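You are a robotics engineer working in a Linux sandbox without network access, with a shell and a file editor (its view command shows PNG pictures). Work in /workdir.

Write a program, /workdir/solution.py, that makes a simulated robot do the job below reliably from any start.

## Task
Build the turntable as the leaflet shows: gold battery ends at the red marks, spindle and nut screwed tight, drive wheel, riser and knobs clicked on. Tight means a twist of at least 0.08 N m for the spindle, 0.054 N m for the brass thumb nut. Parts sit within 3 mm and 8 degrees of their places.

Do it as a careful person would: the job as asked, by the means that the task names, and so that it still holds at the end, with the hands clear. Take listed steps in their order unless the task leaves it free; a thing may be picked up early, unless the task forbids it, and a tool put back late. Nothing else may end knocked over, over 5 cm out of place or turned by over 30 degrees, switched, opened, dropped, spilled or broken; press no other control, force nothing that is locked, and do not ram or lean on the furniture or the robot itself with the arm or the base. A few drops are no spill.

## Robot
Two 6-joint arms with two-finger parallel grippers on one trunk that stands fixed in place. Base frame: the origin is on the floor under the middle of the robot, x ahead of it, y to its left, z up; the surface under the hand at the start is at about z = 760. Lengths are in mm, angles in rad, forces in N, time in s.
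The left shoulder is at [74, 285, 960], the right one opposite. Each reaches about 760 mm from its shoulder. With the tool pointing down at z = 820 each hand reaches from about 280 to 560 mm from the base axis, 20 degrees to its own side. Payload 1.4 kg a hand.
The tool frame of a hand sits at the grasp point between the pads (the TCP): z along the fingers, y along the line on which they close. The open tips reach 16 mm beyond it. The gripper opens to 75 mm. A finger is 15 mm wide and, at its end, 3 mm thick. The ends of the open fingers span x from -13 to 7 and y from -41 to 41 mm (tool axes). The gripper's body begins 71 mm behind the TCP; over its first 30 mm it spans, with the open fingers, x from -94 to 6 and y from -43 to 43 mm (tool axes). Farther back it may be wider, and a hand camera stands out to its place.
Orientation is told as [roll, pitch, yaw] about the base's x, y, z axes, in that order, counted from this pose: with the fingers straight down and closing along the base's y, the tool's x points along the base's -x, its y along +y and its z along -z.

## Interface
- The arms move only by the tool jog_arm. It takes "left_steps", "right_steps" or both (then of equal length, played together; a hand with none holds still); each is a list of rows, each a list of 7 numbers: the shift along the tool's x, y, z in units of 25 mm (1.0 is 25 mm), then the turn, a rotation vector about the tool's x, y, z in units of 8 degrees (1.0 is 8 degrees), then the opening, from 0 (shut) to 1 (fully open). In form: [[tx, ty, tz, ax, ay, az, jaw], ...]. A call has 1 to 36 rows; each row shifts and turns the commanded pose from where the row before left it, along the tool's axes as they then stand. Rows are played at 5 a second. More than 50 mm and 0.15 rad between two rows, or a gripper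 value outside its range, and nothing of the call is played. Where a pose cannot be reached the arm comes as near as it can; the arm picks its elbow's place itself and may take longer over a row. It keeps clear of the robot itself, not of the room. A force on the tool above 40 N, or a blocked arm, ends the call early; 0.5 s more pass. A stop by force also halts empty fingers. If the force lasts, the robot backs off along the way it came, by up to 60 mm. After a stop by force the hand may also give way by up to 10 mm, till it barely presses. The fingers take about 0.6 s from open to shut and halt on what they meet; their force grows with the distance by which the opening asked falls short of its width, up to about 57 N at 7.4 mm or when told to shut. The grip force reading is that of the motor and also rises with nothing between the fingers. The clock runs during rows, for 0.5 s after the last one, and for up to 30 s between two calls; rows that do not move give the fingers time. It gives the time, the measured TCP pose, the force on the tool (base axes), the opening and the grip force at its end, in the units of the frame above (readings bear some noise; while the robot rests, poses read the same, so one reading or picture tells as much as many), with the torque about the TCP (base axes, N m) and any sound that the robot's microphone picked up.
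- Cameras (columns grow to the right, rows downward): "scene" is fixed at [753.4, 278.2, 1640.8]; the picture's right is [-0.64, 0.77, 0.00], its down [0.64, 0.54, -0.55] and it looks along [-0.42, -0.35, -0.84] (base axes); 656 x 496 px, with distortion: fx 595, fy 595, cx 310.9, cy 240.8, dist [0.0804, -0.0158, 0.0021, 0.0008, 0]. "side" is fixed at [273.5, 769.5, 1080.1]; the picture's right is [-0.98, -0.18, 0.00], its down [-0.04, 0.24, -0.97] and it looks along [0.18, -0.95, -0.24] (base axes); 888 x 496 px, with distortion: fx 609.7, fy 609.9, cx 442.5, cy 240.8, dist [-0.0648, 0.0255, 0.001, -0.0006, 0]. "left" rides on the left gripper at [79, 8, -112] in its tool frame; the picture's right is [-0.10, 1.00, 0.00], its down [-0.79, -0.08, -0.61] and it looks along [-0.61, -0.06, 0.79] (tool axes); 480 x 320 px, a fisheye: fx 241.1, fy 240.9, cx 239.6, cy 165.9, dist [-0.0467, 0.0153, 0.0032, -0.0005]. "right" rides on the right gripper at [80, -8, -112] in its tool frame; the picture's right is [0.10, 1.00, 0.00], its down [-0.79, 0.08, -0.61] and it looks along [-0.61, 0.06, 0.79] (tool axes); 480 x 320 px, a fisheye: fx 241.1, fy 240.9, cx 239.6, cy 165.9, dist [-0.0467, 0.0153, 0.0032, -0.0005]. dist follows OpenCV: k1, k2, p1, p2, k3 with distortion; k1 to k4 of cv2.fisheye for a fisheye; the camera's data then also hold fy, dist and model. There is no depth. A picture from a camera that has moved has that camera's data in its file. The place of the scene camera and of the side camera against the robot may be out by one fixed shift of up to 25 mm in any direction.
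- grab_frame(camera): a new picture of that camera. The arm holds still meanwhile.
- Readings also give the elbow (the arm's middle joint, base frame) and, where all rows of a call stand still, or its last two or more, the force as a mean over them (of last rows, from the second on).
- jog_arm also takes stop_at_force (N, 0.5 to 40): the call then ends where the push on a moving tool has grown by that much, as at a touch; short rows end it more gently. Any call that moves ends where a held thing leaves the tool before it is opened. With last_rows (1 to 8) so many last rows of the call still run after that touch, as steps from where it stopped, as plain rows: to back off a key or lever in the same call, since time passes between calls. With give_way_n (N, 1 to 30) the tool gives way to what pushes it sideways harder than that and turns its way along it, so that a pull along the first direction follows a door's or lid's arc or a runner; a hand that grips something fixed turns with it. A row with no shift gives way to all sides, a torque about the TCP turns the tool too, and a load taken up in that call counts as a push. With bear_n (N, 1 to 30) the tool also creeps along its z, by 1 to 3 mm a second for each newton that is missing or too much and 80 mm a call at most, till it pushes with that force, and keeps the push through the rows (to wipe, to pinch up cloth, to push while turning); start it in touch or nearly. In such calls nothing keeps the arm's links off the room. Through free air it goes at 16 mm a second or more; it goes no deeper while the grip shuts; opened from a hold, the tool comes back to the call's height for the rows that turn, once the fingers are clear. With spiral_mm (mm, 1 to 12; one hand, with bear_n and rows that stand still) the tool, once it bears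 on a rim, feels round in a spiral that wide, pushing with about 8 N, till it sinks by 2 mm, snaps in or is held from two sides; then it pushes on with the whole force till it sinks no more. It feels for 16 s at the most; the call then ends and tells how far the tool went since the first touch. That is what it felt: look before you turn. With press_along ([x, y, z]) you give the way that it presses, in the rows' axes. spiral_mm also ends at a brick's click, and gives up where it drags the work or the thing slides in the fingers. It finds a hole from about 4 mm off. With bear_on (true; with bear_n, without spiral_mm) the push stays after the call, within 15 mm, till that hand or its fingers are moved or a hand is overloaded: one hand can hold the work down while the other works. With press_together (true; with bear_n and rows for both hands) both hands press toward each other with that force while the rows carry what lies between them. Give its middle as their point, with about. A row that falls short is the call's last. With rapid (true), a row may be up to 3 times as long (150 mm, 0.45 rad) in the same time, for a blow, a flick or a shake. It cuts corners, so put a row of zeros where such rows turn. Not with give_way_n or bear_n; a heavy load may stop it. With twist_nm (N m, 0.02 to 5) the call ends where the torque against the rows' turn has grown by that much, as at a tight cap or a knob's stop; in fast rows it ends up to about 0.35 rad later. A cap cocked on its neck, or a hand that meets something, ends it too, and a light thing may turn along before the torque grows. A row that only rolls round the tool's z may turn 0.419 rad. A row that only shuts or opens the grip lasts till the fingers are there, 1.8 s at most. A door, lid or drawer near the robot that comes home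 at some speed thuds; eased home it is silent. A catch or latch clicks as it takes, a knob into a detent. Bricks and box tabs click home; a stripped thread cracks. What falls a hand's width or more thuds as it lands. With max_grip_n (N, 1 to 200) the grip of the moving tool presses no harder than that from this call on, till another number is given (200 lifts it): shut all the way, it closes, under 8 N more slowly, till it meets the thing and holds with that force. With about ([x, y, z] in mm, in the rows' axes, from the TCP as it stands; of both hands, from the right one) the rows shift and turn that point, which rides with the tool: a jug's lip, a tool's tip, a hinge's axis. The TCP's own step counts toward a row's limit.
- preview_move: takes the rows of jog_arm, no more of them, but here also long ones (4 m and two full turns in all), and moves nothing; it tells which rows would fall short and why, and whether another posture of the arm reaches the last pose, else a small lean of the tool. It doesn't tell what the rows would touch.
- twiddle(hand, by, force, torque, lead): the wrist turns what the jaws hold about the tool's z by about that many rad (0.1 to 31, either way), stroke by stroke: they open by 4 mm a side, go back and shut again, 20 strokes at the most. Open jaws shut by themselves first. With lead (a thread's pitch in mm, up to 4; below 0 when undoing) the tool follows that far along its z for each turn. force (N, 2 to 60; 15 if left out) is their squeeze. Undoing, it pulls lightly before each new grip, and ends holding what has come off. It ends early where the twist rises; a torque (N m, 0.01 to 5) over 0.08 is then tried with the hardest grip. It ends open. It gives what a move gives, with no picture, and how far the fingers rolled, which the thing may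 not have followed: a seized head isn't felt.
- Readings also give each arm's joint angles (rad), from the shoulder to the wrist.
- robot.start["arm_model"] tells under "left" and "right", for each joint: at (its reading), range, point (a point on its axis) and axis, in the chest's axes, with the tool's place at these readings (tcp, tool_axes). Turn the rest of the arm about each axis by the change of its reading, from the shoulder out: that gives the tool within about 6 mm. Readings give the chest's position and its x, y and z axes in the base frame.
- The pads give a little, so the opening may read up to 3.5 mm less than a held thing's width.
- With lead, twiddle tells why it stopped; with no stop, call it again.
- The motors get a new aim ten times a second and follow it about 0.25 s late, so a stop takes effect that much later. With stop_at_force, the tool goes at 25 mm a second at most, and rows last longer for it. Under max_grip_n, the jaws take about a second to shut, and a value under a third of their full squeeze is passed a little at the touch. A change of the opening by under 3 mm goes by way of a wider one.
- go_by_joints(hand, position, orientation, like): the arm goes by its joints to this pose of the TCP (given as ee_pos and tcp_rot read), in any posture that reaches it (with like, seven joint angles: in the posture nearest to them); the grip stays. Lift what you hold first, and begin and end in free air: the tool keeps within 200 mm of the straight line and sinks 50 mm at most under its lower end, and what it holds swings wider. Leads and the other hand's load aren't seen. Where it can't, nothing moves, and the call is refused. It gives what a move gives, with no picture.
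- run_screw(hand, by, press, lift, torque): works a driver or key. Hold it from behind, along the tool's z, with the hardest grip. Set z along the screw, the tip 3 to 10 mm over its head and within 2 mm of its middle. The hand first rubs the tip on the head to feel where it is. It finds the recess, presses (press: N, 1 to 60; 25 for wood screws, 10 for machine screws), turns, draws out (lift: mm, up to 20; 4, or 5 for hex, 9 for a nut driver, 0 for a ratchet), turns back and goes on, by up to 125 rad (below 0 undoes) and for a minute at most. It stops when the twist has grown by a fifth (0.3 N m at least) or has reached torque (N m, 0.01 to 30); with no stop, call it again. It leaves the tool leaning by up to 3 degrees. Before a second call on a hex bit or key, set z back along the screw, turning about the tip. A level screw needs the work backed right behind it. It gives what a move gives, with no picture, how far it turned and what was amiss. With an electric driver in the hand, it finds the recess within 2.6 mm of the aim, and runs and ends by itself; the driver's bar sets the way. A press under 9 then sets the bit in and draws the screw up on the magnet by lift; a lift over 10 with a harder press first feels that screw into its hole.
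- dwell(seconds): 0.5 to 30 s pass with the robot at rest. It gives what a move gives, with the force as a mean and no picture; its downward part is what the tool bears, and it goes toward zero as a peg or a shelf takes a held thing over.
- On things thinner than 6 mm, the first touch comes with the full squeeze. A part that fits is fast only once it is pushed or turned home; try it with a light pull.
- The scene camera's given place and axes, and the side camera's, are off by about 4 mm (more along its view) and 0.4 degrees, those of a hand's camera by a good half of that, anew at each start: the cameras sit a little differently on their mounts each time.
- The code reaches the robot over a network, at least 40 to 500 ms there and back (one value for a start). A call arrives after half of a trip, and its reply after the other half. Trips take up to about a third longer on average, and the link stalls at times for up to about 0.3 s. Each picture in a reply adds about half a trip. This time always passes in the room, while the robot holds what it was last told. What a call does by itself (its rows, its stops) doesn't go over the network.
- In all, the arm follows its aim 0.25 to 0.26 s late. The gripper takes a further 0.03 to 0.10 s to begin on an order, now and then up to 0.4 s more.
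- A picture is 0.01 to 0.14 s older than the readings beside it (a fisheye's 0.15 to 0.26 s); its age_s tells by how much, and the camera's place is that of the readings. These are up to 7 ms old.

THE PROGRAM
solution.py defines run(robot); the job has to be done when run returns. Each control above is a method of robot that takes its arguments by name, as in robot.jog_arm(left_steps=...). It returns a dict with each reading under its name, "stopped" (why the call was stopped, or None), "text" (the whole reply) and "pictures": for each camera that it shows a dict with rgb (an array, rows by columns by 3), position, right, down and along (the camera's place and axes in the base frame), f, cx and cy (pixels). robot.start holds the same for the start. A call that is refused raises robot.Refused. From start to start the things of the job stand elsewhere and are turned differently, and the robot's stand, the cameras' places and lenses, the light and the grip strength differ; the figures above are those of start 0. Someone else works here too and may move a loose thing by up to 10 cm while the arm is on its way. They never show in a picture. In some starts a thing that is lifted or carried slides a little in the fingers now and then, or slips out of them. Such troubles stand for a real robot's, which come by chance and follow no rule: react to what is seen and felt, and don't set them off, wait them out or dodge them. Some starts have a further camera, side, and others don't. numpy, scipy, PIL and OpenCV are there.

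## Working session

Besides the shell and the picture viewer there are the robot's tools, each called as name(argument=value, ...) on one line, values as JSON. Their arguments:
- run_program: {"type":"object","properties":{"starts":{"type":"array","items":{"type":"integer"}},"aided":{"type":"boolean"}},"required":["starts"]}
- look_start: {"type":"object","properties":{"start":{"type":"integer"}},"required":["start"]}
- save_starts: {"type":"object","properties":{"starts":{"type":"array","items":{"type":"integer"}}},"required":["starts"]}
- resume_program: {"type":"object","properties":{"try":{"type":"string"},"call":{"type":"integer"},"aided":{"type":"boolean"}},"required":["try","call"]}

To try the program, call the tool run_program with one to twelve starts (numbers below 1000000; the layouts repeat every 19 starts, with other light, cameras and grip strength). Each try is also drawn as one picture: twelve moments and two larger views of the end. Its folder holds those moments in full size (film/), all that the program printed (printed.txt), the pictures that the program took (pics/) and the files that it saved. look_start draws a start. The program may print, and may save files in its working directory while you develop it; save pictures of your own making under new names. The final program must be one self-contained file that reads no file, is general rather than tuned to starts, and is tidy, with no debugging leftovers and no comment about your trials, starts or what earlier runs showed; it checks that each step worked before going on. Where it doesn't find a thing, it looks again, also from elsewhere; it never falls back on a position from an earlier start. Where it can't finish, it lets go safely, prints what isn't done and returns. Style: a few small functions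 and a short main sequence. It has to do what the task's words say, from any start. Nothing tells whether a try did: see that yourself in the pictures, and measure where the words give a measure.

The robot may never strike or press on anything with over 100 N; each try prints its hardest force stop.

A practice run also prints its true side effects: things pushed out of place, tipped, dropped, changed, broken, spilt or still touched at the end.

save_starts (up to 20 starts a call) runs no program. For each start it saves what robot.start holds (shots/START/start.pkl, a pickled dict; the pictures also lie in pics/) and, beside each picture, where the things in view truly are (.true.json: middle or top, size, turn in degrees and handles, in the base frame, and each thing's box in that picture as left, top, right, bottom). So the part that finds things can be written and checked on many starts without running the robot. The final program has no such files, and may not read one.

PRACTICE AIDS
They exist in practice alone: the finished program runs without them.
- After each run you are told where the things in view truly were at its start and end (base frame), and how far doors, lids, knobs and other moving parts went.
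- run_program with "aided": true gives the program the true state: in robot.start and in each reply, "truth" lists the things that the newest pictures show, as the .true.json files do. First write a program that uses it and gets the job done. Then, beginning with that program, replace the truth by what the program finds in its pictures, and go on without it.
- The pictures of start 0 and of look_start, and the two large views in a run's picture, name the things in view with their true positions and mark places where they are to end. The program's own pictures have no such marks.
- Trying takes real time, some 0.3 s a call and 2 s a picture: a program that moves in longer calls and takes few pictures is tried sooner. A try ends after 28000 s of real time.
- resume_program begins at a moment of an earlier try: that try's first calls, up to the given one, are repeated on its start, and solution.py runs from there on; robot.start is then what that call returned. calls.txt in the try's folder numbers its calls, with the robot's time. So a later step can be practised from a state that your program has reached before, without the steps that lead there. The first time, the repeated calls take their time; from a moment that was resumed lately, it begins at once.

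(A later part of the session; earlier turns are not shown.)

```bash
cd /workdir && wc -l src/*.py && cat src/a_geometry.py src/b_vision.py
```

```text
  220 src/a_geometry.py
  193 src/b_vision.py
  131 src/c_kit.py
  247 src/d_arm.py
  256 src/e_bench.py
  146 src/f_plan.py
  318 src/g_work.py
 1511 total
import contextlib
import copy
import functools
import itertools

import cv2
import numpy as np
from scipy.linalg import block_diag
from scipy.sparse.csgraph import dijkstra
from scipy.spatial import ConvexHull
from scipy.spatial.transform import Rotation

X, Y, Z = np.eye(3)


# ---------------------------------------------------------------- poses

def pose(place=(0, 0, 0), turn=(0, 0, 0)):
    """A 4x4 pose from a place and either a rotation vector or a rotation matrix."""
    result = np.eye(4)
    result[:3, :3] = turn if np.ndim(turn) == 2 else cv2.Rodrigues(np.array(turn, float))[0]
    result[:3, 3] = place
    return result


def poses(places, turns):
    """Many poses from places and rotation vectors."""
    result = np.tile(np.eye(4), (len(turns), 1, 1))
    result[:, :3, :3], result[:, :3, 3] = Rotation.from_rotvec(turns).as_matrix(), places
    return result


def spin(axis, degrees):
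    return pose(turn=np.asarray(axis) * np.radians(degrees))


def raised(frame, height):
    return pose(height * Z) @ frame


def inverse(frame):
    return pose(-frame[:3, 3] @ frame[:3, :3], frame[:3, :3].T)


def apply(frame, points):
    return np.asarray(points, float) @ frame[:3, :3].T + frame[:3, 3]


def turn_of(frame):
    return Rotation.from_matrix(frame[:3, :3]).as_rotvec()


def nudged(frame, twist):
    """The frame shifted by twist[:3] and turned about its own origin by twist[3:]."""
    return pose(frame[:3, 3] + twist[:3], pose(turn=twist[3:])[:3, :3] @ frame[:3, :3])


def twist_between(start, end):
    return np.r_[end[:3, 3] - start[:3, 3], turn_of(end[:3, :3] @ start[:3, :3].T)]


def shifts_within(x, y, z, step):
    """Pure shifts on a grid that reaches so far to either side."""
    places = np.stack(np.meshgrid(*(np.arange(-(far // step), far // step + 1) * step for far in (x, y, z))), -1)
    return poses(places.reshape(-1, 3), np.zeros((places.size // 3, 3)))


def unit(vectors):
    return vectors / (np.linalg.norm(vectors, axis=-1, keepdims=True) + 1e-12)


# ---------------------------------------------------------------- solids

class Block:
    """The convex hull of some corners."""

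    def __init__(self, corners, colour):
        self.corners, self.colour = np.array(corners, float), colour
        hull = ConvexHull(self.corners)
        self.planes = np.unique(hull.equations.round(7), axis=0)
        self.centre = self.corners.mean(0)
        self.radius = np.linalg.norm(self.corners - self.centre, axis=1).max()
        points, tangents = [], []
        creases = {tuple(sorted(set(hull.simplices[i]) & set(hull.simplices[j])))
                   for i, others in enumerate(hull.neighbors) for j in others
                   if hull.equations[i, :3] @ hull.equations[j, :3] < 0.9999}
        for a, b in self.corners[sorted(creases)]:
            count = int(np.linalg.norm(b - a) + 1.37)
            points.append(a + np.outer(np.arange(count) + 0.5, b - a) / count)
            tangents.append(np.tile(unit(b - a), (count, 1)))
        self.points, self.tangents = np.vstack(points), np.vstack(tangents)

    def outline(self, eye):
        return self.points, self.tangents

    def hit(self, eye, rays):
        """How far each ray runs from the eye to the solid; infinite where it misses."""
        slope = rays @ self.planes[:, :3].T + 1e-12
        reach = -(self.planes[:, :3] @ eye + self.planes[:, 3]) / slope
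        enter = np.where(slope < 0, reach, 0).max(1)
        leave = np.where(slope > 0, reach, np.inf).min(1)
        return np.where(enter < leave, enter, np.inf)

    def distance(self, points):
        return (points @ self.planes[:, :3].T + self.planes[:, 3]).max(1)


class Tube:
    """A cylinder along z through the point (x, y), with an optional bore."""

    def __init__(self, outer, bottom, top, colour, bore=0.0, x=0.0, y=0.0):
        self.outer, self.bore, self.colour = outer, bore, colour
        self.half = (top - bottom) / 2
        self.centre = np.array([x, y, (top + bottom) / 2])
        self.radius = np.hypot(outer, self.half)
        points, tangents = [], []
        for radius in filter(None, (outer, bore)):
            angles = np.linspace(0, 2 * np.pi, int(6 * radius + 8.37), endpoint=False)
            ring = np.c_[np.cos(angles), np.sin(angles), 0 * angles]
            points += [self.centre + radius * ring + side * self.half * Z for side in (1, -1)]
            tangents += [np.cross(Z, ring)] * 2
        self.points, self.tangents = np.vstack(points), np.vstack(tangents)

    def outline(self, eye):
        away = eye - self.centre
        spread = np.arccos(min(1.0, self.outer / np.hypot(*away[:2])))
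        count = int(2 * self.half + 1.37)
        heights = np.outer((2 * np.arange(count) + 1) / count - 1, self.half * Z)
        flanks = [self.centre + heights + self.outer * np.array([np.cos(angle), np.sin(angle), 0])
                  for angle in np.arctan2(away[1], away[0]) + np.array([spread, -spread])]
        return np.vstack([self.points, *flanks]), np.vstack([self.tangents, np.tile(Z, (2 * count, 1))])

    def hit(self, eye, rays):
        eye = eye - self.centre
        flat = rays[:, 0] ** 2 + rays[:, 1] ** 2 + 1e-12
        nearest = -(rays[:, :2] @ eye[:2]) / flat

        def chord(radius):
            return np.sqrt(np.maximum(nearest ** 2 - (eye[:2] @ eye[:2] - radius ** 2) / flat, 0))

        caps = (np.array([[self.half], [-self.half]]) - eye[2]) / (rays[:, 2] + 1e-12)
        wall, hole = chord(self.outer), chord(self.bore)
        enter = np.maximum(caps.min(0), nearest - wall)
        enter = np.where(abs(enter - nearest) < hole, nearest + hole, enter)
        return np.where((0 < enter) & (enter < np.minimum(caps.max(0), nearest + wall)), enter, np.inf)

    def distance(self, points):
        points = points - self.centre
        out = np.hypot(points[:, 0], points[:, 1])
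        wall = np.maximum(out - self.outer, self.bore - out) if self.bore else out - self.outer
        return np.maximum(wall, abs(points[:, 2]) - self.half)


def box(xs, ys, zs, colour, frame=np.eye(4)):
    return Block(apply(frame, [(x, y, z) for x in xs for y in ys for z in zs]), colour)


def span(middle, width):
    return middle - width / 2, middle + width / 2


class Thing:
    """Solids that move as one, on their own or riding on a carrier."""

    def __init__(self, name, solids, frame=np.eye(4)):
        self.name, self.solids, self.carrier, self.local = name, solids, None, frame
        self.centres = np.array([solid.centre for solid in solids])
        self.radii = np.array([solid.radius for solid in solids])

    @property
    def frame(self):
        return self.carrier.frame @ self.local if self.carrier else self.local

    @frame.setter
    def frame(self, frame):
        frame = inverse(self.carrier.frame) @ frame if self.carrier else frame
        self.local = pose(frame[:3, 3], turn_of(frame))

    def ride_on(self, carrier):
        frame, self.carrier = self.frame, carrier
        self.frame = frame


def clearance(thing, frame, others, enough=15.0):
    """About how near a thing at that frame comes to the others, up to `enough`."""
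    for other in others:
        relative = inverse(other.frame) @ frame
        apart = np.linalg.norm(apply(relative, thing.centres)[:, None] - other.centres, axis=2)
        for solid, near in zip(thing.solids, apart - thing.radii[:, None] - other.radii < enough):
            if near.any():
                points, back = apply(relative, solid.points[::3]), inverse(relative)
                for index in np.flatnonzero(near & (solid.distance(apply(back, other.centres)) < other.radii + enough)):
                    facing = other.solids[index]
                    enough = min(enough, facing.distance(points).min(), solid.distance(apply(back, facing.points[::4])).min())
    return enough


def trace(things, eye, rays):
    """Depth and colour of what each ray meets first; rays that meet nothing get the table's colour."""
    depth, colour = np.full(len(rays), np.inf), np.tile(TABLE, (len(rays), 1))
    for thing in things:
        own_eye, own_rays = apply(inverse(thing.frame), eye), rays @ thing.frame[:3, :3]
        towards = thing.centres - own_eye
        margins = (towards ** 2).sum(1) - thing.radii ** 2
        passing = towards @ own_rays.T > np.where(margins > 0, abs(margins) ** 0.5, -np.inf)[:, None]
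        for index in np.flatnonzero(passing.any(1)):
            near, solid = np.flatnonzero(passing[index]), thing.solids[index]
            reach = solid.hit(own_eye, own_rays[near])
            first = reach < depth[near]
            depth[near[first]], colour[near[first]] = reach[first], solid.colour
    return depth, colour


# Red, green, blue and how far the brightness depends on what the surface mirrors.
TABLE, GREEN, WOOD = (97, 87, 71, 0.), (77, 100, 84, 0.), (97, 87, 71, 0.)
WHITE, BLACK, SLATE = (155, 154, 150, 0.), (37, 38, 38, 0.), (63, 65, 68, 0.)
RED, ORANGE, YELLOW = (140, 52, 50, 0.), (155, 84, 37, .5), (196, 166, 45, 0.)
BLUE, PINE, GILT = (55, 86, 140, 0.), (28, 69, 40, 0.), (75, 80, 35, 0.)
BRASS, STEEL, POLISH = (140, 110, 37, .5), (135, 135, 135, 1.), (100, 100, 100, .8)
GREY, LEAD, BRONZE = (96, 97, 101, .7), (52, 53, 52, .7), (66, 48, 14, .7)
from a_geometry import *


# ---------------------------------------------------------------- pictures

EDGE_BIAS = 0.4


def tint(colours):
    """Colours on a scale where hue counts for much and brightness for little."""
    colours = np.asarray(colours, np.float32)[..., :3] + 12
    brightness = colours.mean(-1, keepdims=True)
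    return colours / brightness + 0.06 * np.log(brightness)


class Picture:
    """A camera picture with its lens; `frame` is where the camera is believed to have been."""

    def __init__(self, data):
        self.focal = np.array([data["f"], data.get("fy", data["f"])])
        self.middle = np.array([data["cx"], data["cy"]])
        self.fisheye = data.get("model") == "fisheye"
        self.bend = np.array(data.get("dist", np.zeros(5)), float)
        axes = Rotation.from_matrix(np.transpose([data["right"], data["down"], data["along"]]))
        self.frame = self.told = pose(data["position"], axes.as_matrix())
        rgb = np.asarray(data["rgb"], np.float32)
        self.rgb = 120 * rgb / (cv2.GaussianBlur(rgb.mean(2), (0, 0), 12)[..., None] + 20)
        self.green = (rgb[..., 1] > 1.15 * rgb[..., 0]) & (rgb[..., 1] > 1.05 * rgb[..., 2]) & (rgb[..., 1] > 50)
        self.tints = tint(rgb * GREEN[:3] / np.median(rgb[self.green], axis=0) if self.green.sum() > 2000 else rgb)
        self.smooth = cv2.GaussianBlur(self.rgb, (0, 0), 0.6)
        self.blind, self.blurred = np.zeros(self.rgb.shape[:2], np.uint8), {}

    def pixels(self, points):
        x, y, z = np.moveaxis(apply(inverse(self.frame), points), -1, 0)
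        k = self.bend
        if self.fisheye:
            out = np.hypot(x, y) + 1e-9
            angle = np.arctan2(out, z)
            scale = angle * np.polyval([*k[::-1], 1], angle ** 2) / out
            return np.stack([x * scale, y * scale], -1) * self.focal + self.middle
        x, y = x / np.maximum(z, 1), y / np.maximum(z, 1)
        out = np.minimum(x * x + y * y, 1.5)
        scale = np.polyval([k[4], k[1], k[0], 1], out) + 2 * (k[2] * y + k[3] * x)
        return np.stack([x * scale + k[3] * out, y * scale + k[2] * out], -1) * self.focal + self.middle

    def shows(self, pixels):
        height, width = self.blind.shape
        column = np.clip(np.rint(pixels[..., 0]), 0, width - 1).astype(int)
        row = np.clip(np.rint(pixels[..., 1]), 0, height - 1).astype(int)
        inside = (column > 2) & (column < width - 3) & (row > 2) & (row < height - 3)
        if self.fisheye:
            inside &= np.hypot(column - width / 2, row - height / 2) < 0.49 * width
        return inside & (self.blind[row, column] == 0)

    def sample(self, pixels, image=None, method=cv2.INTER_CUBIC):
        """Colours at a two-dimensional array of pixel positions."""
        return cv2.remap(self.smooth if image is None else image, pixels.astype(np.float32), None,
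                         method, borderMode=cv2.BORDER_REPLICATE)

    def trace(self, things, points):
        """Depth and colour of what the camera should see of the things in the directions of these points."""
        return trace(things, self.frame[:3, 3], unit(points - self.frame[:3, 3]))

    def slopes(self, blur):
        if blur not in self.blurred:
            image = cv2.GaussianBlur(self.rgb, (0, 0), blur)
            self.blurred[blur] = cv2.Sobel(image, -1, 1, 0) / 8, cv2.Sobel(image, -1, 0, 1) / 8
        return self.blurred[blur]

    def cover(self, thing):
        """Leave out what this thing hides."""
        for solid in thing.solids:
            corners = self.pixels(apply(thing.frame, solid.points[::2]))
            cv2.fillConvexPoly(self.blind, cv2.convexHull(np.rint(corners).astype(np.int32)), 1)
        self.blind = cv2.dilate(self.blind, np.ones((7, 7), np.uint8))


class Edges:
    """Points on those edges of `things` that a picture should show, with the step in colour across each."""

    def __init__(self, picture, things, others=(), spacing=2.0):
        self.picture, self.things = picture, list(things)
        eye, everything = picture.frame[:3, 3], [*things, *others]
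        outlines = [(number, *solid.outline(apply(inverse(thing.frame), eye)))
                    for number, thing in enumerate(things) for solid in thing.solids]
        self.owner = np.concatenate([np.full(len(points), number) for number, points, _ in outlines])
        self.local = np.vstack([np.stack([points, points + 0.1 * along], 1) for _, points, along in outlines])
        points, pixels, _ = self.lay()
        tangents = unit(self.local[:, 1] - self.local[:, 0])
        stretch = np.cumsum(np.linalg.norm(tangents - np.roll(tangents, 1, 0), axis=1)
                            + (np.linalg.norm(self.local - np.roll(self.local, 1, 0), axis=(1, 2)) > 3)).astype(int)
        rays = unit(points[:, 0] - eye)
        across = np.cross(rays, unit(points[:, 1] - points[:, 0]))
        keep = np.flatnonzero(picture.shows(pixels) & (np.linalg.norm(across, axis=1) > 0.2))
        keep = keep[trace(everything, eye, rays[keep])[0] > np.linalg.norm(points[keep, 0] - eye, axis=1) - 0.3]
        sides = rays[keep] + np.multiply.outer([-1.2, -0.1, 0.1, 1.2], unit(across[keep])) / picture.focal[0]
        colours = trace(everything, eye, unit(sides).reshape(-1, 3))[1].reshape(4, len(keep), 4)
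        steps = np.linalg.norm(np.diff(colours, axis=0), axis=2)
        clean = np.flatnonzero((steps[1] > 15) & (np.maximum(steps[0], steps[2]) < 0.5 * steps[1]))
        clean = clean[np.unique(np.rint(pixels[keep[clean]] / spacing) @ (1, 4096), return_index=True)[1]]
        self.owner, self.local = self.owner[keep[clean]], self.local[keep[clean]]
        self.stretches = 1.0 * (np.unique(stretch[keep[clean]])[:, None] == stretch[keep[clean]])
        self.expect_steps(*colours[1:3, clean])

    def expect_steps(self, before, after):
        """Note the steps between these colours. Where their hues differ only the hue counts, as shade does not change it."""
        hue_step = unit(after[:, :3]) - unit(before[:, :3])
        self.shine = np.maximum(before, after)[:, 3:]
        metal_on_mat = ((before == GREEN) | (after == GREEN)).all(1, keepdims=True) & (self.shine > 0.6)
        self.by_hue = metal_on_mat | (np.linalg.norm(hue_step, axis=1, keepdims=True) > 0.16)
        self.step = unit(np.where(self.by_hue, hue_step, (after - before)[:, :3]))

    def lay(self):
        """The edge points in the room (each with a neighbour along its edge), their pixels and pixel normals."""
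        frames = np.array([thing.frame for thing in self.things])[self.owner]
        points = self.local @ frames[:, :3, :3].transpose(0, 2, 1) + frames[:, None, :3, 3]
        pixels = self.picture.pixels(points)
        return points, pixels[:, 0], unit((pixels[:, 1] - pixels[:, 0])[:, ::-1] * (-1, 1))

    def likeness(self, slopes):
        """How well colour slopes (points by samples by colours) agree with the expected steps."""
        size = np.linalg.norm(slopes, axis=-1)
        agreed = np.maximum(np.einsum("ijk,ik->ij", slopes, self.step), 0)
        return np.where(self.by_hue, agreed + (2 * size) ** 0.5 * self.shine ** 4, np.maximum(agreed ** 2 / (size + 1e-6), size * self.shine ** 2))

    def measure(self, pixels, normals, reach):
        """Offset along the normal to the best edge within reach, and that edge's strength."""
        offsets = np.arange(-reach - 1, reach + 1.01, 0.5)
        line = pixels[:, None] + offsets[:, None] * normals[:, None]
        aside = normals[:, None, ::-1] * (-0.6, 0.6)
        profile = (self.picture.sample(line + aside) + self.picture.sample(line - aside)) / 2
        score = self.likeness(profile[:, 2:] - profile[:, :-2])
        left, middle, right = score[:, :-2], score[:, 1:-1], score[:, 2:]
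        offsets = offsets[2:-2]
        peaks = middle * ((middle >= left) & (middle > right))
        best = np.arange(len(pixels)), np.argmax(peaks * np.exp(-(offsets / reach) ** 2), axis=1)
        finer = 0.25 * (left[best] - right[best]) / (left[best] - 2 * middle[best] + right[best] - 1e-6)
        return offsets[best[1]] + np.clip(finer, -0.5, 0.5), peaks[best]

    def align(self, doubts, reaches=(5, 3, 2), priors=None):
        """Move the camera and the things in `doubts` (body: covariance of its pose) till the edges fit.

        Gives the covariances that remain, and notes in `found` which edge points the picture bears out."""
        self.found = np.zeros(len(self.owner), bool)
        if len(self.owner) < 8:
            return doubts
        spread, priors = block_diag(*doubts.values()), priors or [body.frame for body in doubts]
        moved = np.concatenate([twist_between(prior, body.frame) for prior, body in zip(priors, doubts)])
        for reach in reaches:
            points, pixels, normals = self.lay()
            offsets, strength = self.measure(pixels, normals, reach)
            shift = ((self.picture.pixels(points[:, :1] + np.eye(3) / 100) - pixels[:, None]) * normals[:, None]).sum(2)
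            slopes = 100 * np.hstack([np.c_[shift, np.cross(points[:, 0] - body.frame[:3, 3], shift)]
                                      * self.carried_by(body)[:, None] for body in doubts])
            offsets = offsets + slopes @ moved
            for scale in (reach, reach / 2, reach / 4, reach / 4):
                weights = 4 * strength ** 2 / (strength ** 2 + 60) / (1 + ((offsets - slopes @ moved) / scale) ** 2) ** 2
                pulls = slopes.T * weights
                pulls -= pulls @ self.stretches.T / (self.stretches @ weights + EDGE_BIAS ** -2) @ self.stretches * weights
                remaining = np.linalg.solve(np.eye(len(moved)) + spread @ pulls @ slopes, spread)
                moved = remaining @ pulls @ offsets
            for body, prior, twist in zip(doubts, priors, moved.reshape(-1, 6)):
                body.frame = nudged(prior, twist)
        self.found = (abs(offsets - slopes @ moved) < 0.9) & (strength > 3)
        return {body: remaining[6 * i:6 * i + 6, 6 * i:6 * i + 6] for i, body in enumerate(doubts)}

    def carried_by(self, body):
        if body is self.picture:
            return np.full(len(self.owner), -1)
        return np.array([body in (thing, thing.carrier) for thing in self.things])[self.owner]

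    def scores(self, motions, blur):
        """How well the edges match the blurred picture, from 0 to 1, after each of these motions."""
        if len(self.owner) < 8:
            return np.zeros(len(motions))
        if len(motions) > 1500:
            return np.concatenate([self.scores(half, blur) for half in np.array_split(motions, 2)])
        points, _, normals = self.lay()
        pixels = self.picture.pixels((motions[:, :3, :3] @ points[:, 0].T).transpose(2, 0, 1) + motions[:, :3, 3])
        slopes = sum(self.picture.sample(pixels, image, cv2.INTER_LINEAR) * normal[:, None, None].astype(np.float32)
                     for image, normal in zip(self.picture.slopes(blur), normals.T))
        strength = self.likeness(slopes) * self.picture.shows(pixels)
        return (strength / (strength + 8 / blur)).mean(0)

    def share(self, thing=None, credit=0):
        """The part of a thing's edge points, or of all, that the last alignment found, with so many more counted as found."""
        found = self.found if thing is None else self.found[self.carried_by(thing)]
        return (found.sum() + credit) / max(len(found) + credit, 12)


def doubt(shift, degrees):
    """A pose covariance from the likely shifts and turns, each one number or one for each axis."""
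    return np.diag(np.r_[np.ones(3) * shift, np.ones(3) * np.radians(degrees)] ** 2)
```

```bash
cd /workdir && cat src/c_kit.py src/d_arm.py
```

```text
from b_vision import *


# ---------------------------------------------------------------- the kit

TABLE_TOP, MAT_TOP, FLOOR = 760, 9, 19
MAT_HALF = np.array([118.5, 348, 0])
LYING, DOWN = spin(Y, 90), spin(Y, 180)
TIP, PAD, OPEN = 16, 12 * Z, 75
ROLLER_STANDS = [pose((81.5, y, 22.5)) @ LYING for y in (-142, -198, -254, -310)]
BATTERY_STANDS = [pose((-72.7, y, 18.7)) @ LYING for y in (-141, -193)]


def forks(frame, foot, top, apart, colour):
    """The two notched uprights that carry a roller's axle."""
    return [box(span(x, 2.6), ys, zs, colour, frame) for x in (apart, -apart) for ys, zs in
            (((-5.8, 5.8), (foot, top - 5.5)), ((2.7, 5.8), (top - 5.5, top)), ((-5.8, -2.7), (top - 5.5, top)))]


def cradle(x, y, foot, top, apart, colour):
    """The four ribs that hold a battery."""
    return [box(span(x + along, 5.5), span(y + aside, 2.6), (foot, top), colour)
            for along in (18, -18) for aside in (apart, -apart)]


def make_room(frame):
    """The table, the leaflet's easel behind the mat and the far corners, where other things may stand."""
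    easel = [(x + 0.55 * z, y, z) for x in (150, 300) for y in (-340, 340) for z in (0, 330)]
    corners = [box((50, 300), (460 * side, 600 * side), (0, 40), TABLE) for side in (1, -1)]
    return Thing("room", [box((-300, 300), (-600, 600), (-30, 0), TABLE), Block(easel, WHITE), *corners], frame)


def make_stand(frame):
    """The beam that carries the arms and their feet, from the point between the shoulders."""
    feet = [Tube(50, -98, 50, BLACK, y=y) for y in (300, -300)]
    return Thing("stand", [box((-100, 100), (-440, 440), (-180, -98), BLACK), *feet], frame)


def make_mat(frame):
    solids = [box(span(-0.35, 236), span(0, 696), (8, MAT_TOP), GREEN),
              box(span(-0.35, 238), span(0, 698), (0, 8), WOOD),
              box(span(7.7, 12), span(-312, 47), (MAT_TOP, 18), WOOD),
              Tube(7.9, 11, 22, WOOD, 4.1, 7.4, -252), Tube(7.9, MAT_TOP, 11, WOOD, 0, 7.4, -252)]
    solids += [Tube(6, MAT_TOP, 17, WOOD, x=-92.2, y=y) for y in (140, 195)]
    for stand in ROLLER_STANDS:
        solids += forks(pose(stand[:3, 3] * (1, 1, 0)), MAT_TOP, 27, 7.5, WOOD)
    for stand in BATTERY_STANDS:
        solids += cradle(*stand[:2, 3], MAT_TOP, 17, 10, WOOD)
    return Thing("mat", solids, frame)


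def make_base(frame):
    solids = [Tube(85.8, 14.1, 28.9, WHITE, 82.8), Tube(83.8, 15, FLOOR, WHITE),
              box((-120, -84), (-47.9, 47.9), (14.1, 27.6), WHITE),
              Tube(10.7, FLOOR, 30.5, BRASS, 5), Tube(15.3, FLOOR, 24.8, BLACK, 12.4, x=60),
              box(span(-50, 9.6), span(0, 47.4), (FLOOR, 26.2), BLACK)]
    for side in (1, -1):
        solids += [Tube(5.3, FLOOR, FLOOR + 0.1, RED, x=-19 * side, y=54 * side),
                   Tube(2.7, 27.6, 38.1, STEEL, x=-101, y=24 * side), *cradle(0, 36 * side, FLOOR, 26.4, 9, BLACK)]
        solids += [box(span(x, 1), span(36 * side, 10), (FLOOR, 33.5), WHITE) for x in (26.2, -26.2)]
    for angle in (45, 135, 225, 315):
        solids += forks(spin(Z, angle) @ pose(58 * X), FLOOR, 39.8, 7.1, BLACK)
    return Thing("base", solids, frame)


class Part(Thing):
    """A part, built round its own z, with its `site` on the base and the `depth` by which it goes in there.

    It is gripped across `width`: a part that stands with the fingertips down to `grip` over its foot,
    a part that lies (`grip` is None) at its middle. Some parts come on a `stand` on the mat."""

    def __init__(self, name, solids, site, depth, width, grip=None, stand=None, joint="loose", weight=0):
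        super().__init__(name, solids, None)
        self.site, self.depth, self.width, self.stand, self.joint, self.weight = site, depth, width, stand, joint, weight
        self.points = np.vstack([solid.points for solid in solids])
        self.middle = (self.points[:, 2].min() + self.points[:, 2].max()) / 2 * Z
        self.bulk, self.size = np.percentile(np.linalg.norm(self.points - self.middle, axis=1), (50, 100))
        turns = [spin(Z, angle) for angle in range(0, 360, 10)]
        grips = [self.grip_at(grip, angle) for angle in range(-180, 180, 5)]
        if name == "roller":
            turns += [turn @ DOWN for turn in turns]
        if name == "board":
            turns, grips = turns[:1], grips + [spin(Z, 180) @ each for each in grips]
        self.holds = np.array(turns) @ np.array(grips)[:, None]

    def grip_at(self, grip, angle):
        """The tool's pose on the part when it is tilted by this angle about the line between its pads."""
        aside = np.clip((45 - (45 - angle) % 90) / 11, -2.3, 2.3)
        tool = spin(Y, 180 - angle) @ pose(-PAD - aside * X)
        if grip is None:
            return tool
        corners = apply(tool, [(-6, 0, TIP), (6.5, 0, TIP)])[:, 2]
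        return raised(tool, grip - corners.min() if abs(angle) <= 90 else self.points[:, 2].max() - grip - corners.max())

    def attitudes(self, step):
        """The poses in which the part may rest on a flat ground with its middle over the origin, upright first."""
        tilts = [spin(Y, angle) @ pose(-self.middle) for angle in range(-1, 361 if self.name == "board" else 182)]
        heights = [-apply(tilt, self.points)[:, 2].min() for tilt in tilts]
        return [raised(spin(Z, angle) @ tilts[i], heights[i]) for i in range(1, len(tilts) - 1)
                if i == 1 or heights[i] < min(heights[i - 1], heights[i + 1], min(heights) + 7.1)
                for angle in range(0, 360, step if self.name == "board" or abs(tilts[i][2, 2]) < 0.99 else 360)]


def make_parts():
    """The parts in the leaflet's order."""
    roller = [Tube(10.8, -4.1, 4.1, ORANGE), Tube(1.6, -13, 13, STEEL)]
    battery = [Tube(6.7, -24.2, 10.6, BLACK), Tube(6.7, 10.6, 24.2, BRASS)]
    board = [box(span(0, 1.6), span(0, 39.6), (0, 25.6), PINE), box((-4.2, 0), (-13.2, -4.8), (10, 21.5), BLUE),
             box((-2.4, 0), (3.5, 15), (11.2, 19.8), BLACK), box((-0.9, 0), (-17.3, 17.3), (0, 6), GILT)]
    motor = [Tube(11.7, 1.3, 5, RED), Tube(10.5, 0, 2, RED), Tube(11.7, 5, 15.6, STEEL), Tube(11.7, 15.6, 15.7, POLISH), Tube(1.3, 15.6, 25, STEEL)]
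    wheel = [Tube(14.6, 0, 9.4, BLACK), Tube(9.9, 8, 9.5, YELLOW)]
    spindle = [Tube(10, 10.7, 20.9, STEEL), Tube(10, 20.9, 21, POLISH), Tube(3.9, 0, 60, STEEL)]
    bearing = [Tube(10.8, 0, 7, STEEL, 4), Tube(9, 6, 7.1, RED, 6)]
    platter = [Tube(78.7, 0, 13.6, SLATE), Tube(19.6, 13.6, 25.6, BLACK, 4.2)]
    nut = [Tube(11.9, 0, 11.9, BRONZE, 4.2), Tube(11.85, 11, 12, BRASS, 4.25)]
    knob = [Tube(8.8, 0.1, 14.5, LEAD), Tube(8.75, 0, 14.6, GREY)]
    riser = [Tube(24.5, 0, 35, WHITE), Tube(21.9, 30, 35.1, SLATE)]
    return [*(Part("roller", roller, spin(Z, angle) @ pose((58, 0, 37)) @ LYING, 14, 22, stand=stand)
              for angle, stand in zip((45, 135, 315, 225), ROLLER_STANDS)),
            *(Part("battery", battery, spin(Z, angle) @ pose((0, -36, 26)) @ LYING, 14.5, 14, stand=stand, joint="snug")
              for angle, stand in zip((180, 0), BATTERY_STANDS)),
            Part("board", board, pose((-50.5, 0, 20)), 7, 40, 12, pose((7.5, -312, 11)), "snug"),
            Part("motor", motor, pose((60, 0, FLOOR)), 6, 24, 8, joint="snug"),
            Part("wheel", wheel, pose((60, 0, 36)), 8, 30, 2, joint="click"),
            Part("spindle", spindle, pose(20 * Z), 11, 21, 14, joint="screw"),
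            Part("bearing", bearing, pose(41.5 * Z), 38.5, 22, 0.5, pose((-92.2, 140, 17))),
            Part("platter", platter, pose(39 * Z), 30, 40, 16, weight=1),
            Part("washer", [Tube(9.8, 0, 4, BLUE, 4)], pose(65 * Z), 15, 20, 0.5, pose((-92.2, 195, 17))),
            Part("nut", nut, pose(70 * Z), 10, 24, 3, joint="screw"),
            *(Part("knob", knob, pose((-101, y, 30)), 8, 19, 4, joint="click") for y in (24, -24)),
            Part("riser", riser, pose(53 * Z), 12, 49, 18, joint="click")]
from c_kit import *


# ---------------------------------------------------------------- the arms

AXES = np.array([Z, Y, Y, Y, X, Z])
LINKS = np.array([(20, 0, 0), (0, 0, 264), (245, 0, 60), (0, 0, -74), (0, 0, 0), (-44, 0, -166.3)])
LOWEST, HIGHEST = np.radians([(-100, -15, -68, -175, -85, -115), (100, 115, 70, -5, 85, 115)])
STIFFNESS = np.array([80, 80, 80, 10, 10, 10]) * 1000.0
LAG = np.radians([0.44, 0.76, 0.47, 0.35, 0.38, 0.4])
BACKLASH, WINDUP = np.radians([0.12, 0, 0, 0, 0.04, 0.04]), np.array([0.1, 0.09, 0.04, 0.05, 0.05, 0.05])
TRIMMERS = [1, 3, 4]


def forward(joints):
    """The tool's pose, from the shoulder."""
    frame = np.eye(4)
    for axis, link, angle in zip(AXES, LINKS, joints):
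        frame = frame @ pose(turn=axis * angle)
        frame[:3, 3] += frame[:3, :3] @ link
    return frame @ DOWN


def backward(frames):
    """The joint angles for tool poses from the shoulder; the elbow is stretched for those too far away."""
    axes = frames[..., :3, :3] @ DOWN[:3, :3]
    x, y, z = np.moveaxis(frames[..., :3, 3] - axes @ LINKS[5], -1, 0)
    heading = np.arctan2(y, x)
    turned = (axes[..., 0, :] + 1j * axes[..., 1, :]) * np.exp(-1j * heading)[..., None]
    pitch = np.arctan2(turned.real[..., 2], axes[..., 2, 2])
    wrist = z + 1j * (np.hypot(x, y) - LINKS[0, 0]) - LINKS[3, 2] * np.exp(1j * pitch)
    upper, fore = LINKS[1, 2], LINKS[2, 2] + 1j * LINKS[2, 0]
    bend = np.arccos(np.clip((abs(wrist) ** 2 - upper ** 2 - abs(fore) ** 2) / (2 * upper * abs(fore)), -1, 1))
    shoulder, elbow = np.angle(wrist / (upper + abs(fore) * np.exp(1j * bend))), bend - np.angle(fore)
    return np.stack([heading, shoulder, elbow, pitch - shoulder - elbow, -np.arcsin(turned.imag[..., 2].clip(-1, 1)),
                     np.arctan2(turned.imag[..., 0], turned.imag[..., 1])], -1)


def rates(function, values):
    """The twist of a pose for a unit change in each of the values that it depends on."""
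    frame = function(values)
    return np.transpose([twist_between(frame, function(values + step)) for step in np.eye(len(values)) * 1e-5]) / 1e-5


def strides(start, end, stride):
    """Into how many rows a move between two poses is to be cut."""
    twist = twist_between(start, end)
    return int(max(np.linalg.norm(twist[:3]) / stride, np.linalg.norm(twist[3:]) / 0.135)) + 1


@functools.cache
def make_hand(gap, body=False):
    """The gripper at this opening, in the tool's axes: what its own camera sees of it, or its body with the camera."""
    cuts = [(TIP, 5.7, -6, 0, 2.7), (-8, 6.8, -25, 0.7, 6.5), (-18, 6.9, -33.5, 1.2, 9.5),
            (-45, 7.1, -58.5, 2.6, 20.7), (-62, 7.3, -78, 3.5, 26.5)]
    solids = [box((-100, 10), span(0, max(gap + 54, 84)), (-72, -62), BLACK), box((-94, 10), (-43, 43), (-100, -72), BLACK)]
    if body:
        solids += [Tube(32, -200, -100, BLACK, x=-44), box((-14, 70), (-12, 12), (-128, -116), BLACK),
                   Block([(x, y, z) for x, z in ((70, -122), (88, -104), (106, -122), (88, -140)) for y in (-21, 21)], BLACK)]
    else:
        solids += [Block([(x, side * (gap / 2 + y), z) for z, front, back, inner, outer in pair
                          for x in (front, back) for y in (inner, outer)], BLACK)
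                   for side in (1, -1) for pair in zip(cuts, cuts[1:])]
    return Thing("hand", solids)


class Mishap(Exception):
    """A step did not go as it should."""


def expect(condition, complaint):
    if not condition:
        raise Mishap(complaint)


class Arm:
    """One arm. Its readings are off; `error` holds what its camera has shown about that: for each joint
    an offset, a play that changes as it moves and a sag that grows with its angle, and the shoulder's pose."""

    PLAY = np.radians([0.06, 0.06, 0.07, 0.14, 0.14, 0.14])
    FIRST_DOUBT = block_diag(np.diag(np.r_[np.radians([3, 1, 1, 4, 4, 4]), PLAY, [0.003] * 3, 0.02, 0.02, 0.003] ** 2),
                             doubt((35, 35, 12), (0.3, 1.3, 0)))

    def __init__(self, robot, side):
        self.robot, self.side, self.sign = robot, side, 1 if side == "left" else -1
        self.shoulder = np.add(robot.start["chest position"], (60, 300 * self.sign, 0))
        self.home = backward(pose((215, 120 * self.sign, 70)) @ DOWN)
        self.stand = make_stand(pose(-300 * self.sign * Y))
        self.error, self.doubt = np.zeros(24), self.FIRST_DOUBT
        self.heard, self.burden, self.failures = "", 0, []
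        self.note(robot.start)
        self.seen_at, self.opening = self.joints, OPEN
        self.mount = self.told_mount = inverse(self.frame) @ Picture(robot.start["pictures"][side]).told
        self.mount_twists = []

    def note(self, reply, aim=None):
        """Take in the readings. They come from the motors, which lead the joints where they pull toward an aim."""
        turn = Rotation.from_euler("xyz", reply[f"{self.side}_tcp_rot"]).as_matrix()
        motors = backward(pose(reply[f"{self.side}_ee_pos"] - self.shoulder, turn) @ DOWN)
        self.aim = motors if aim is None else aim
        self.joints = motors - WINDUP * (self.aim - motors) - BACKLASH * np.tanh((self.aim - motors) / np.radians(0.18))
        self.gap, self.reply = reply[f"{self.side}_finger_gap"], reply
        self.heard += str(reply.get("heard", ""))

    # Where the tool truly is.

    @staticmethod
    def gearing(error):
        leverage = np.eye(6)
        leverage[2, 1] = leverage[3, 1:3] = 1
        return np.eye(6) + error[12:18, None] * leverage

    def tool(self, joints, error=None):
        error = self.error if error is None else error
        return nudged(pose(self.shoulder), error[18:]) @ forward(self.gearing(error) @ joints + error[:6] + error[6:12])

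    @property
    def frame(self):
        return self.tool(self.joints)

    def solve(self, frames):
        joints = backward(inverse(nudged(pose(self.shoulder), self.error[18:])) @ frames)
        return (joints - self.error[:6] - self.error[6:12]) @ np.linalg.inv(self.gearing(self.error)).T

    def strain(self, frames):
        """How near the joints come at these tool poses to where a move has failed, or to the ends of their ranges."""
        joints = self.solve(frames)
        slack = np.degrees(np.minimum(joints - LOWEST, HIGHEST - joints).min(-1))
        elbow = np.degrees(joints[..., 2] - LOWEST[2]) + 8
        shunned = sum(4 * np.exp(-12 * ((joints - failure) ** 2).sum(-1)) for failure in self.failures)
        return np.where(slack > 2, (15 / slack.clip(1)) ** 2 + (40 / elbow.clip(1)) ** 2 + shunned, np.inf)

    # The hand's camera.

    def fit_mount(self, data):
        """Find how the camera sits on its mount from where it sees the fingers."""
        picture, hand = Picture(data), make_hand(round(self.gap))
        picture.frame, picture.blind[215:] = self.told_mount, 1
        shifts = shifts_within(8, 8, 8, 2)
        picture.frame = inverse(shifts[Edges(picture, [hand], spacing=4).scores(shifts, 1.5).argmax()]) @ picture.frame
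        edges = Edges(picture, [hand])
        edges.align({picture: doubt(2, 0.2)}, (4, 3, 2))
        if edges.share() > 0.6:
            self.mount_twists.append(twist_between(self.told_mount, picture.frame))
            self.mount = nudged(self.told_mount, np.median(self.mount_twists, axis=0))

    def picture(self):
        """A new picture, with the covariance of the pose it is believed to be taken from."""
        data = self.robot.grab_frame(camera=self.side)["pictures"][self.side]
        if self.opening == OPEN and len(self.mount_twists) < 7:
            self.fit_mount(data)
        picture = Picture(data)
        picture.frame = self.mount
        picture.cover(make_hand(round(self.gap)))
        kept = np.ones(24)
        kept[6:12] = 0.8 * np.exp(-2 * np.linalg.norm(self.joints - self.seen_at))
        self.error, self.doubt, self.seen_at = self.error * kept, self.doubt * np.outer(kept, kept), self.joints
        self.doubt[6:12, 6:12] += np.diag(self.PLAY ** 2 * (1 - kept[6] ** 2))
        picture.frame = self.frame @ self.mount
        self.slopes = rates(lambda error: self.tool(self.joints, error) @ self.mount, self.error)
        return picture, self.slopes @ self.doubt @ self.slopes.T

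    def learn(self, camera, before, after):
        """Take in that the last picture put the camera there and narrowed its covariance."""
        gain = self.doubt @ self.slopes.T @ np.linalg.inv(before)
        self.doubt = self.doubt - gain @ (before - after) @ gain.T
        for _ in range(3):
            self.error = self.error + gain @ twist_between(self.frame @ self.mount, camera)

    # Moving.

    def jump(self, joints):
        """Go by the joints to an aim that does not depend on the earlier ones; tells whether the robot could."""
        frame = pose(self.shoulder) @ forward(joints) @ DOWN
        try:
            self.note(self.robot.go_by_joints(hand=self.side, position=frame[:3, 3].tolist(),
                                              orientation=Rotation.from_matrix(frame[:3, :3]).as_euler("xyz").tolist(),
                                              like=self.reply[f"{self.side}_joint angles"]), joints)
        except self.robot.Refused:
            return False
        return True

    def play(self, path, **options):
        """Aim at each of these joint angles in turn, five a second, with more in between where they are far apart."""
        aims = [self.aim]
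        for aim in np.clip(path, LOWEST - 0.05, HIGHEST + 0.05):
            aims += list(np.linspace(aims[-1], aim, 1 + strides(forward(aims[-1]), forward(aim), 40))[1:])
        steps = [inverse(forward(start)) @ forward(end) for start, end in zip(aims, aims[1:])]
        rows = [np.r_[step[:3, 3] / 25, np.degrees(turn_of(step)) / 8, self.opening / OPEN].tolist() for step in steps]
        for first in range(0, len(rows), 36):
            reply = self.robot.jog_arm(**{f"{self.side}_steps": rows[first:first + 36]}, **options)
            trouble = reply["stopped"] or next((key for key in reply if "out of reach" in key), None)
            self.note(reply, None if trouble else aims[-1])
            if trouble:
                self.jump(self.joints)
                raise Mishap(trouble)

    def follow(self, path, force=0, **options):
        """Take the joints along a path, each aimed ahead by the lag that its friction causes, pushing down with a force."""
        aims = path + LAG * np.clip(np.diff([self.joints, *path], axis=0) / np.radians(0.1), -1, 1)
        self.play(aims + [self.bend(joints, force) for joints in path], **options)

    def line(self, start, end, stride=8):
        """Joint angles along the straight line between two tool poses."""
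        parts = np.linspace(0, 1, 1 + strides(start, end, stride))[1:]
        return self.solve(np.array([nudged(start, part * twist_between(start, end)) for part in parts]))

    def glide(self, *frames, stride=8):
        self.follow(np.vstack([self.line(start, end, stride) for start, end in zip((self.frame, *frames), frames)]))

    def levers(self, point, joints=None):
        """How far a point of the tool moves for a unit turn of each joint."""
        return rates(lambda angles: self.tool(angles) @ pose(point), self.joints if joints is None else joints)[:3]

    def bend(self, joints, force):
        """How far the aim must lie beyond the joints for the pads to bear their burden and push down with this force."""
        return (self.burden - force) * self.levers(PAD, joints)[2] / STIFFNESS if force != self.burden else np.zeros(6)

    def settle(self, frame, point, upright, level):
        """Trim the shoulder and the wrist till a point of the tool is within so many mm of where `frame` has it."""
        stuck, bend = np.zeros(6), self.bend(self.joints, 0)
        for _ in range(7):
            levers, step, before = self.levers(point)[:, TRIMMERS], np.zeros(6), self.joints
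            turns = np.linalg.solve(levers, apply(frame, point) - apply(self.frame, point))
            step[TRIMMERS] = turns * (abs(turns) * np.linalg.norm(levers, axis=0) > (upright, level, level))
            if not step.any() or stuck.max() > 3:
                return
            stuck *= np.sign(step) == np.sign(self.aim - bend - before)
            aim = np.where(step, before + bend + step + np.sign(step) * LAG * (1 + 0.4 * stuck), self.aim)
            if not self.jump(aim):
                self.play([aim])
            stuck += (self.joints - before) * np.sign(step) < abs(step) / 2

    def press(self, force):
        """Push straight down with this force from where the tool rests, and let up again."""
        rest, bend = self.joints, self.bend(self.joints, force)
        self.play(rest + np.outer([0.25, 0.5, 0.75, 1, 1, 1], bend))
        self.play(self.joints + np.outer([0.5, 0], bend))

    def open(self, gap):
        """Let up every push and open the fingers."""
        self.opening, self.burden = min(gap, OPEN), 0
        self.play([self.joints] * 2, max_grip_n=200)

    def shut(self, force):
        self.opening = 0
        self.play([self.aim], max_grip_n=force)
```

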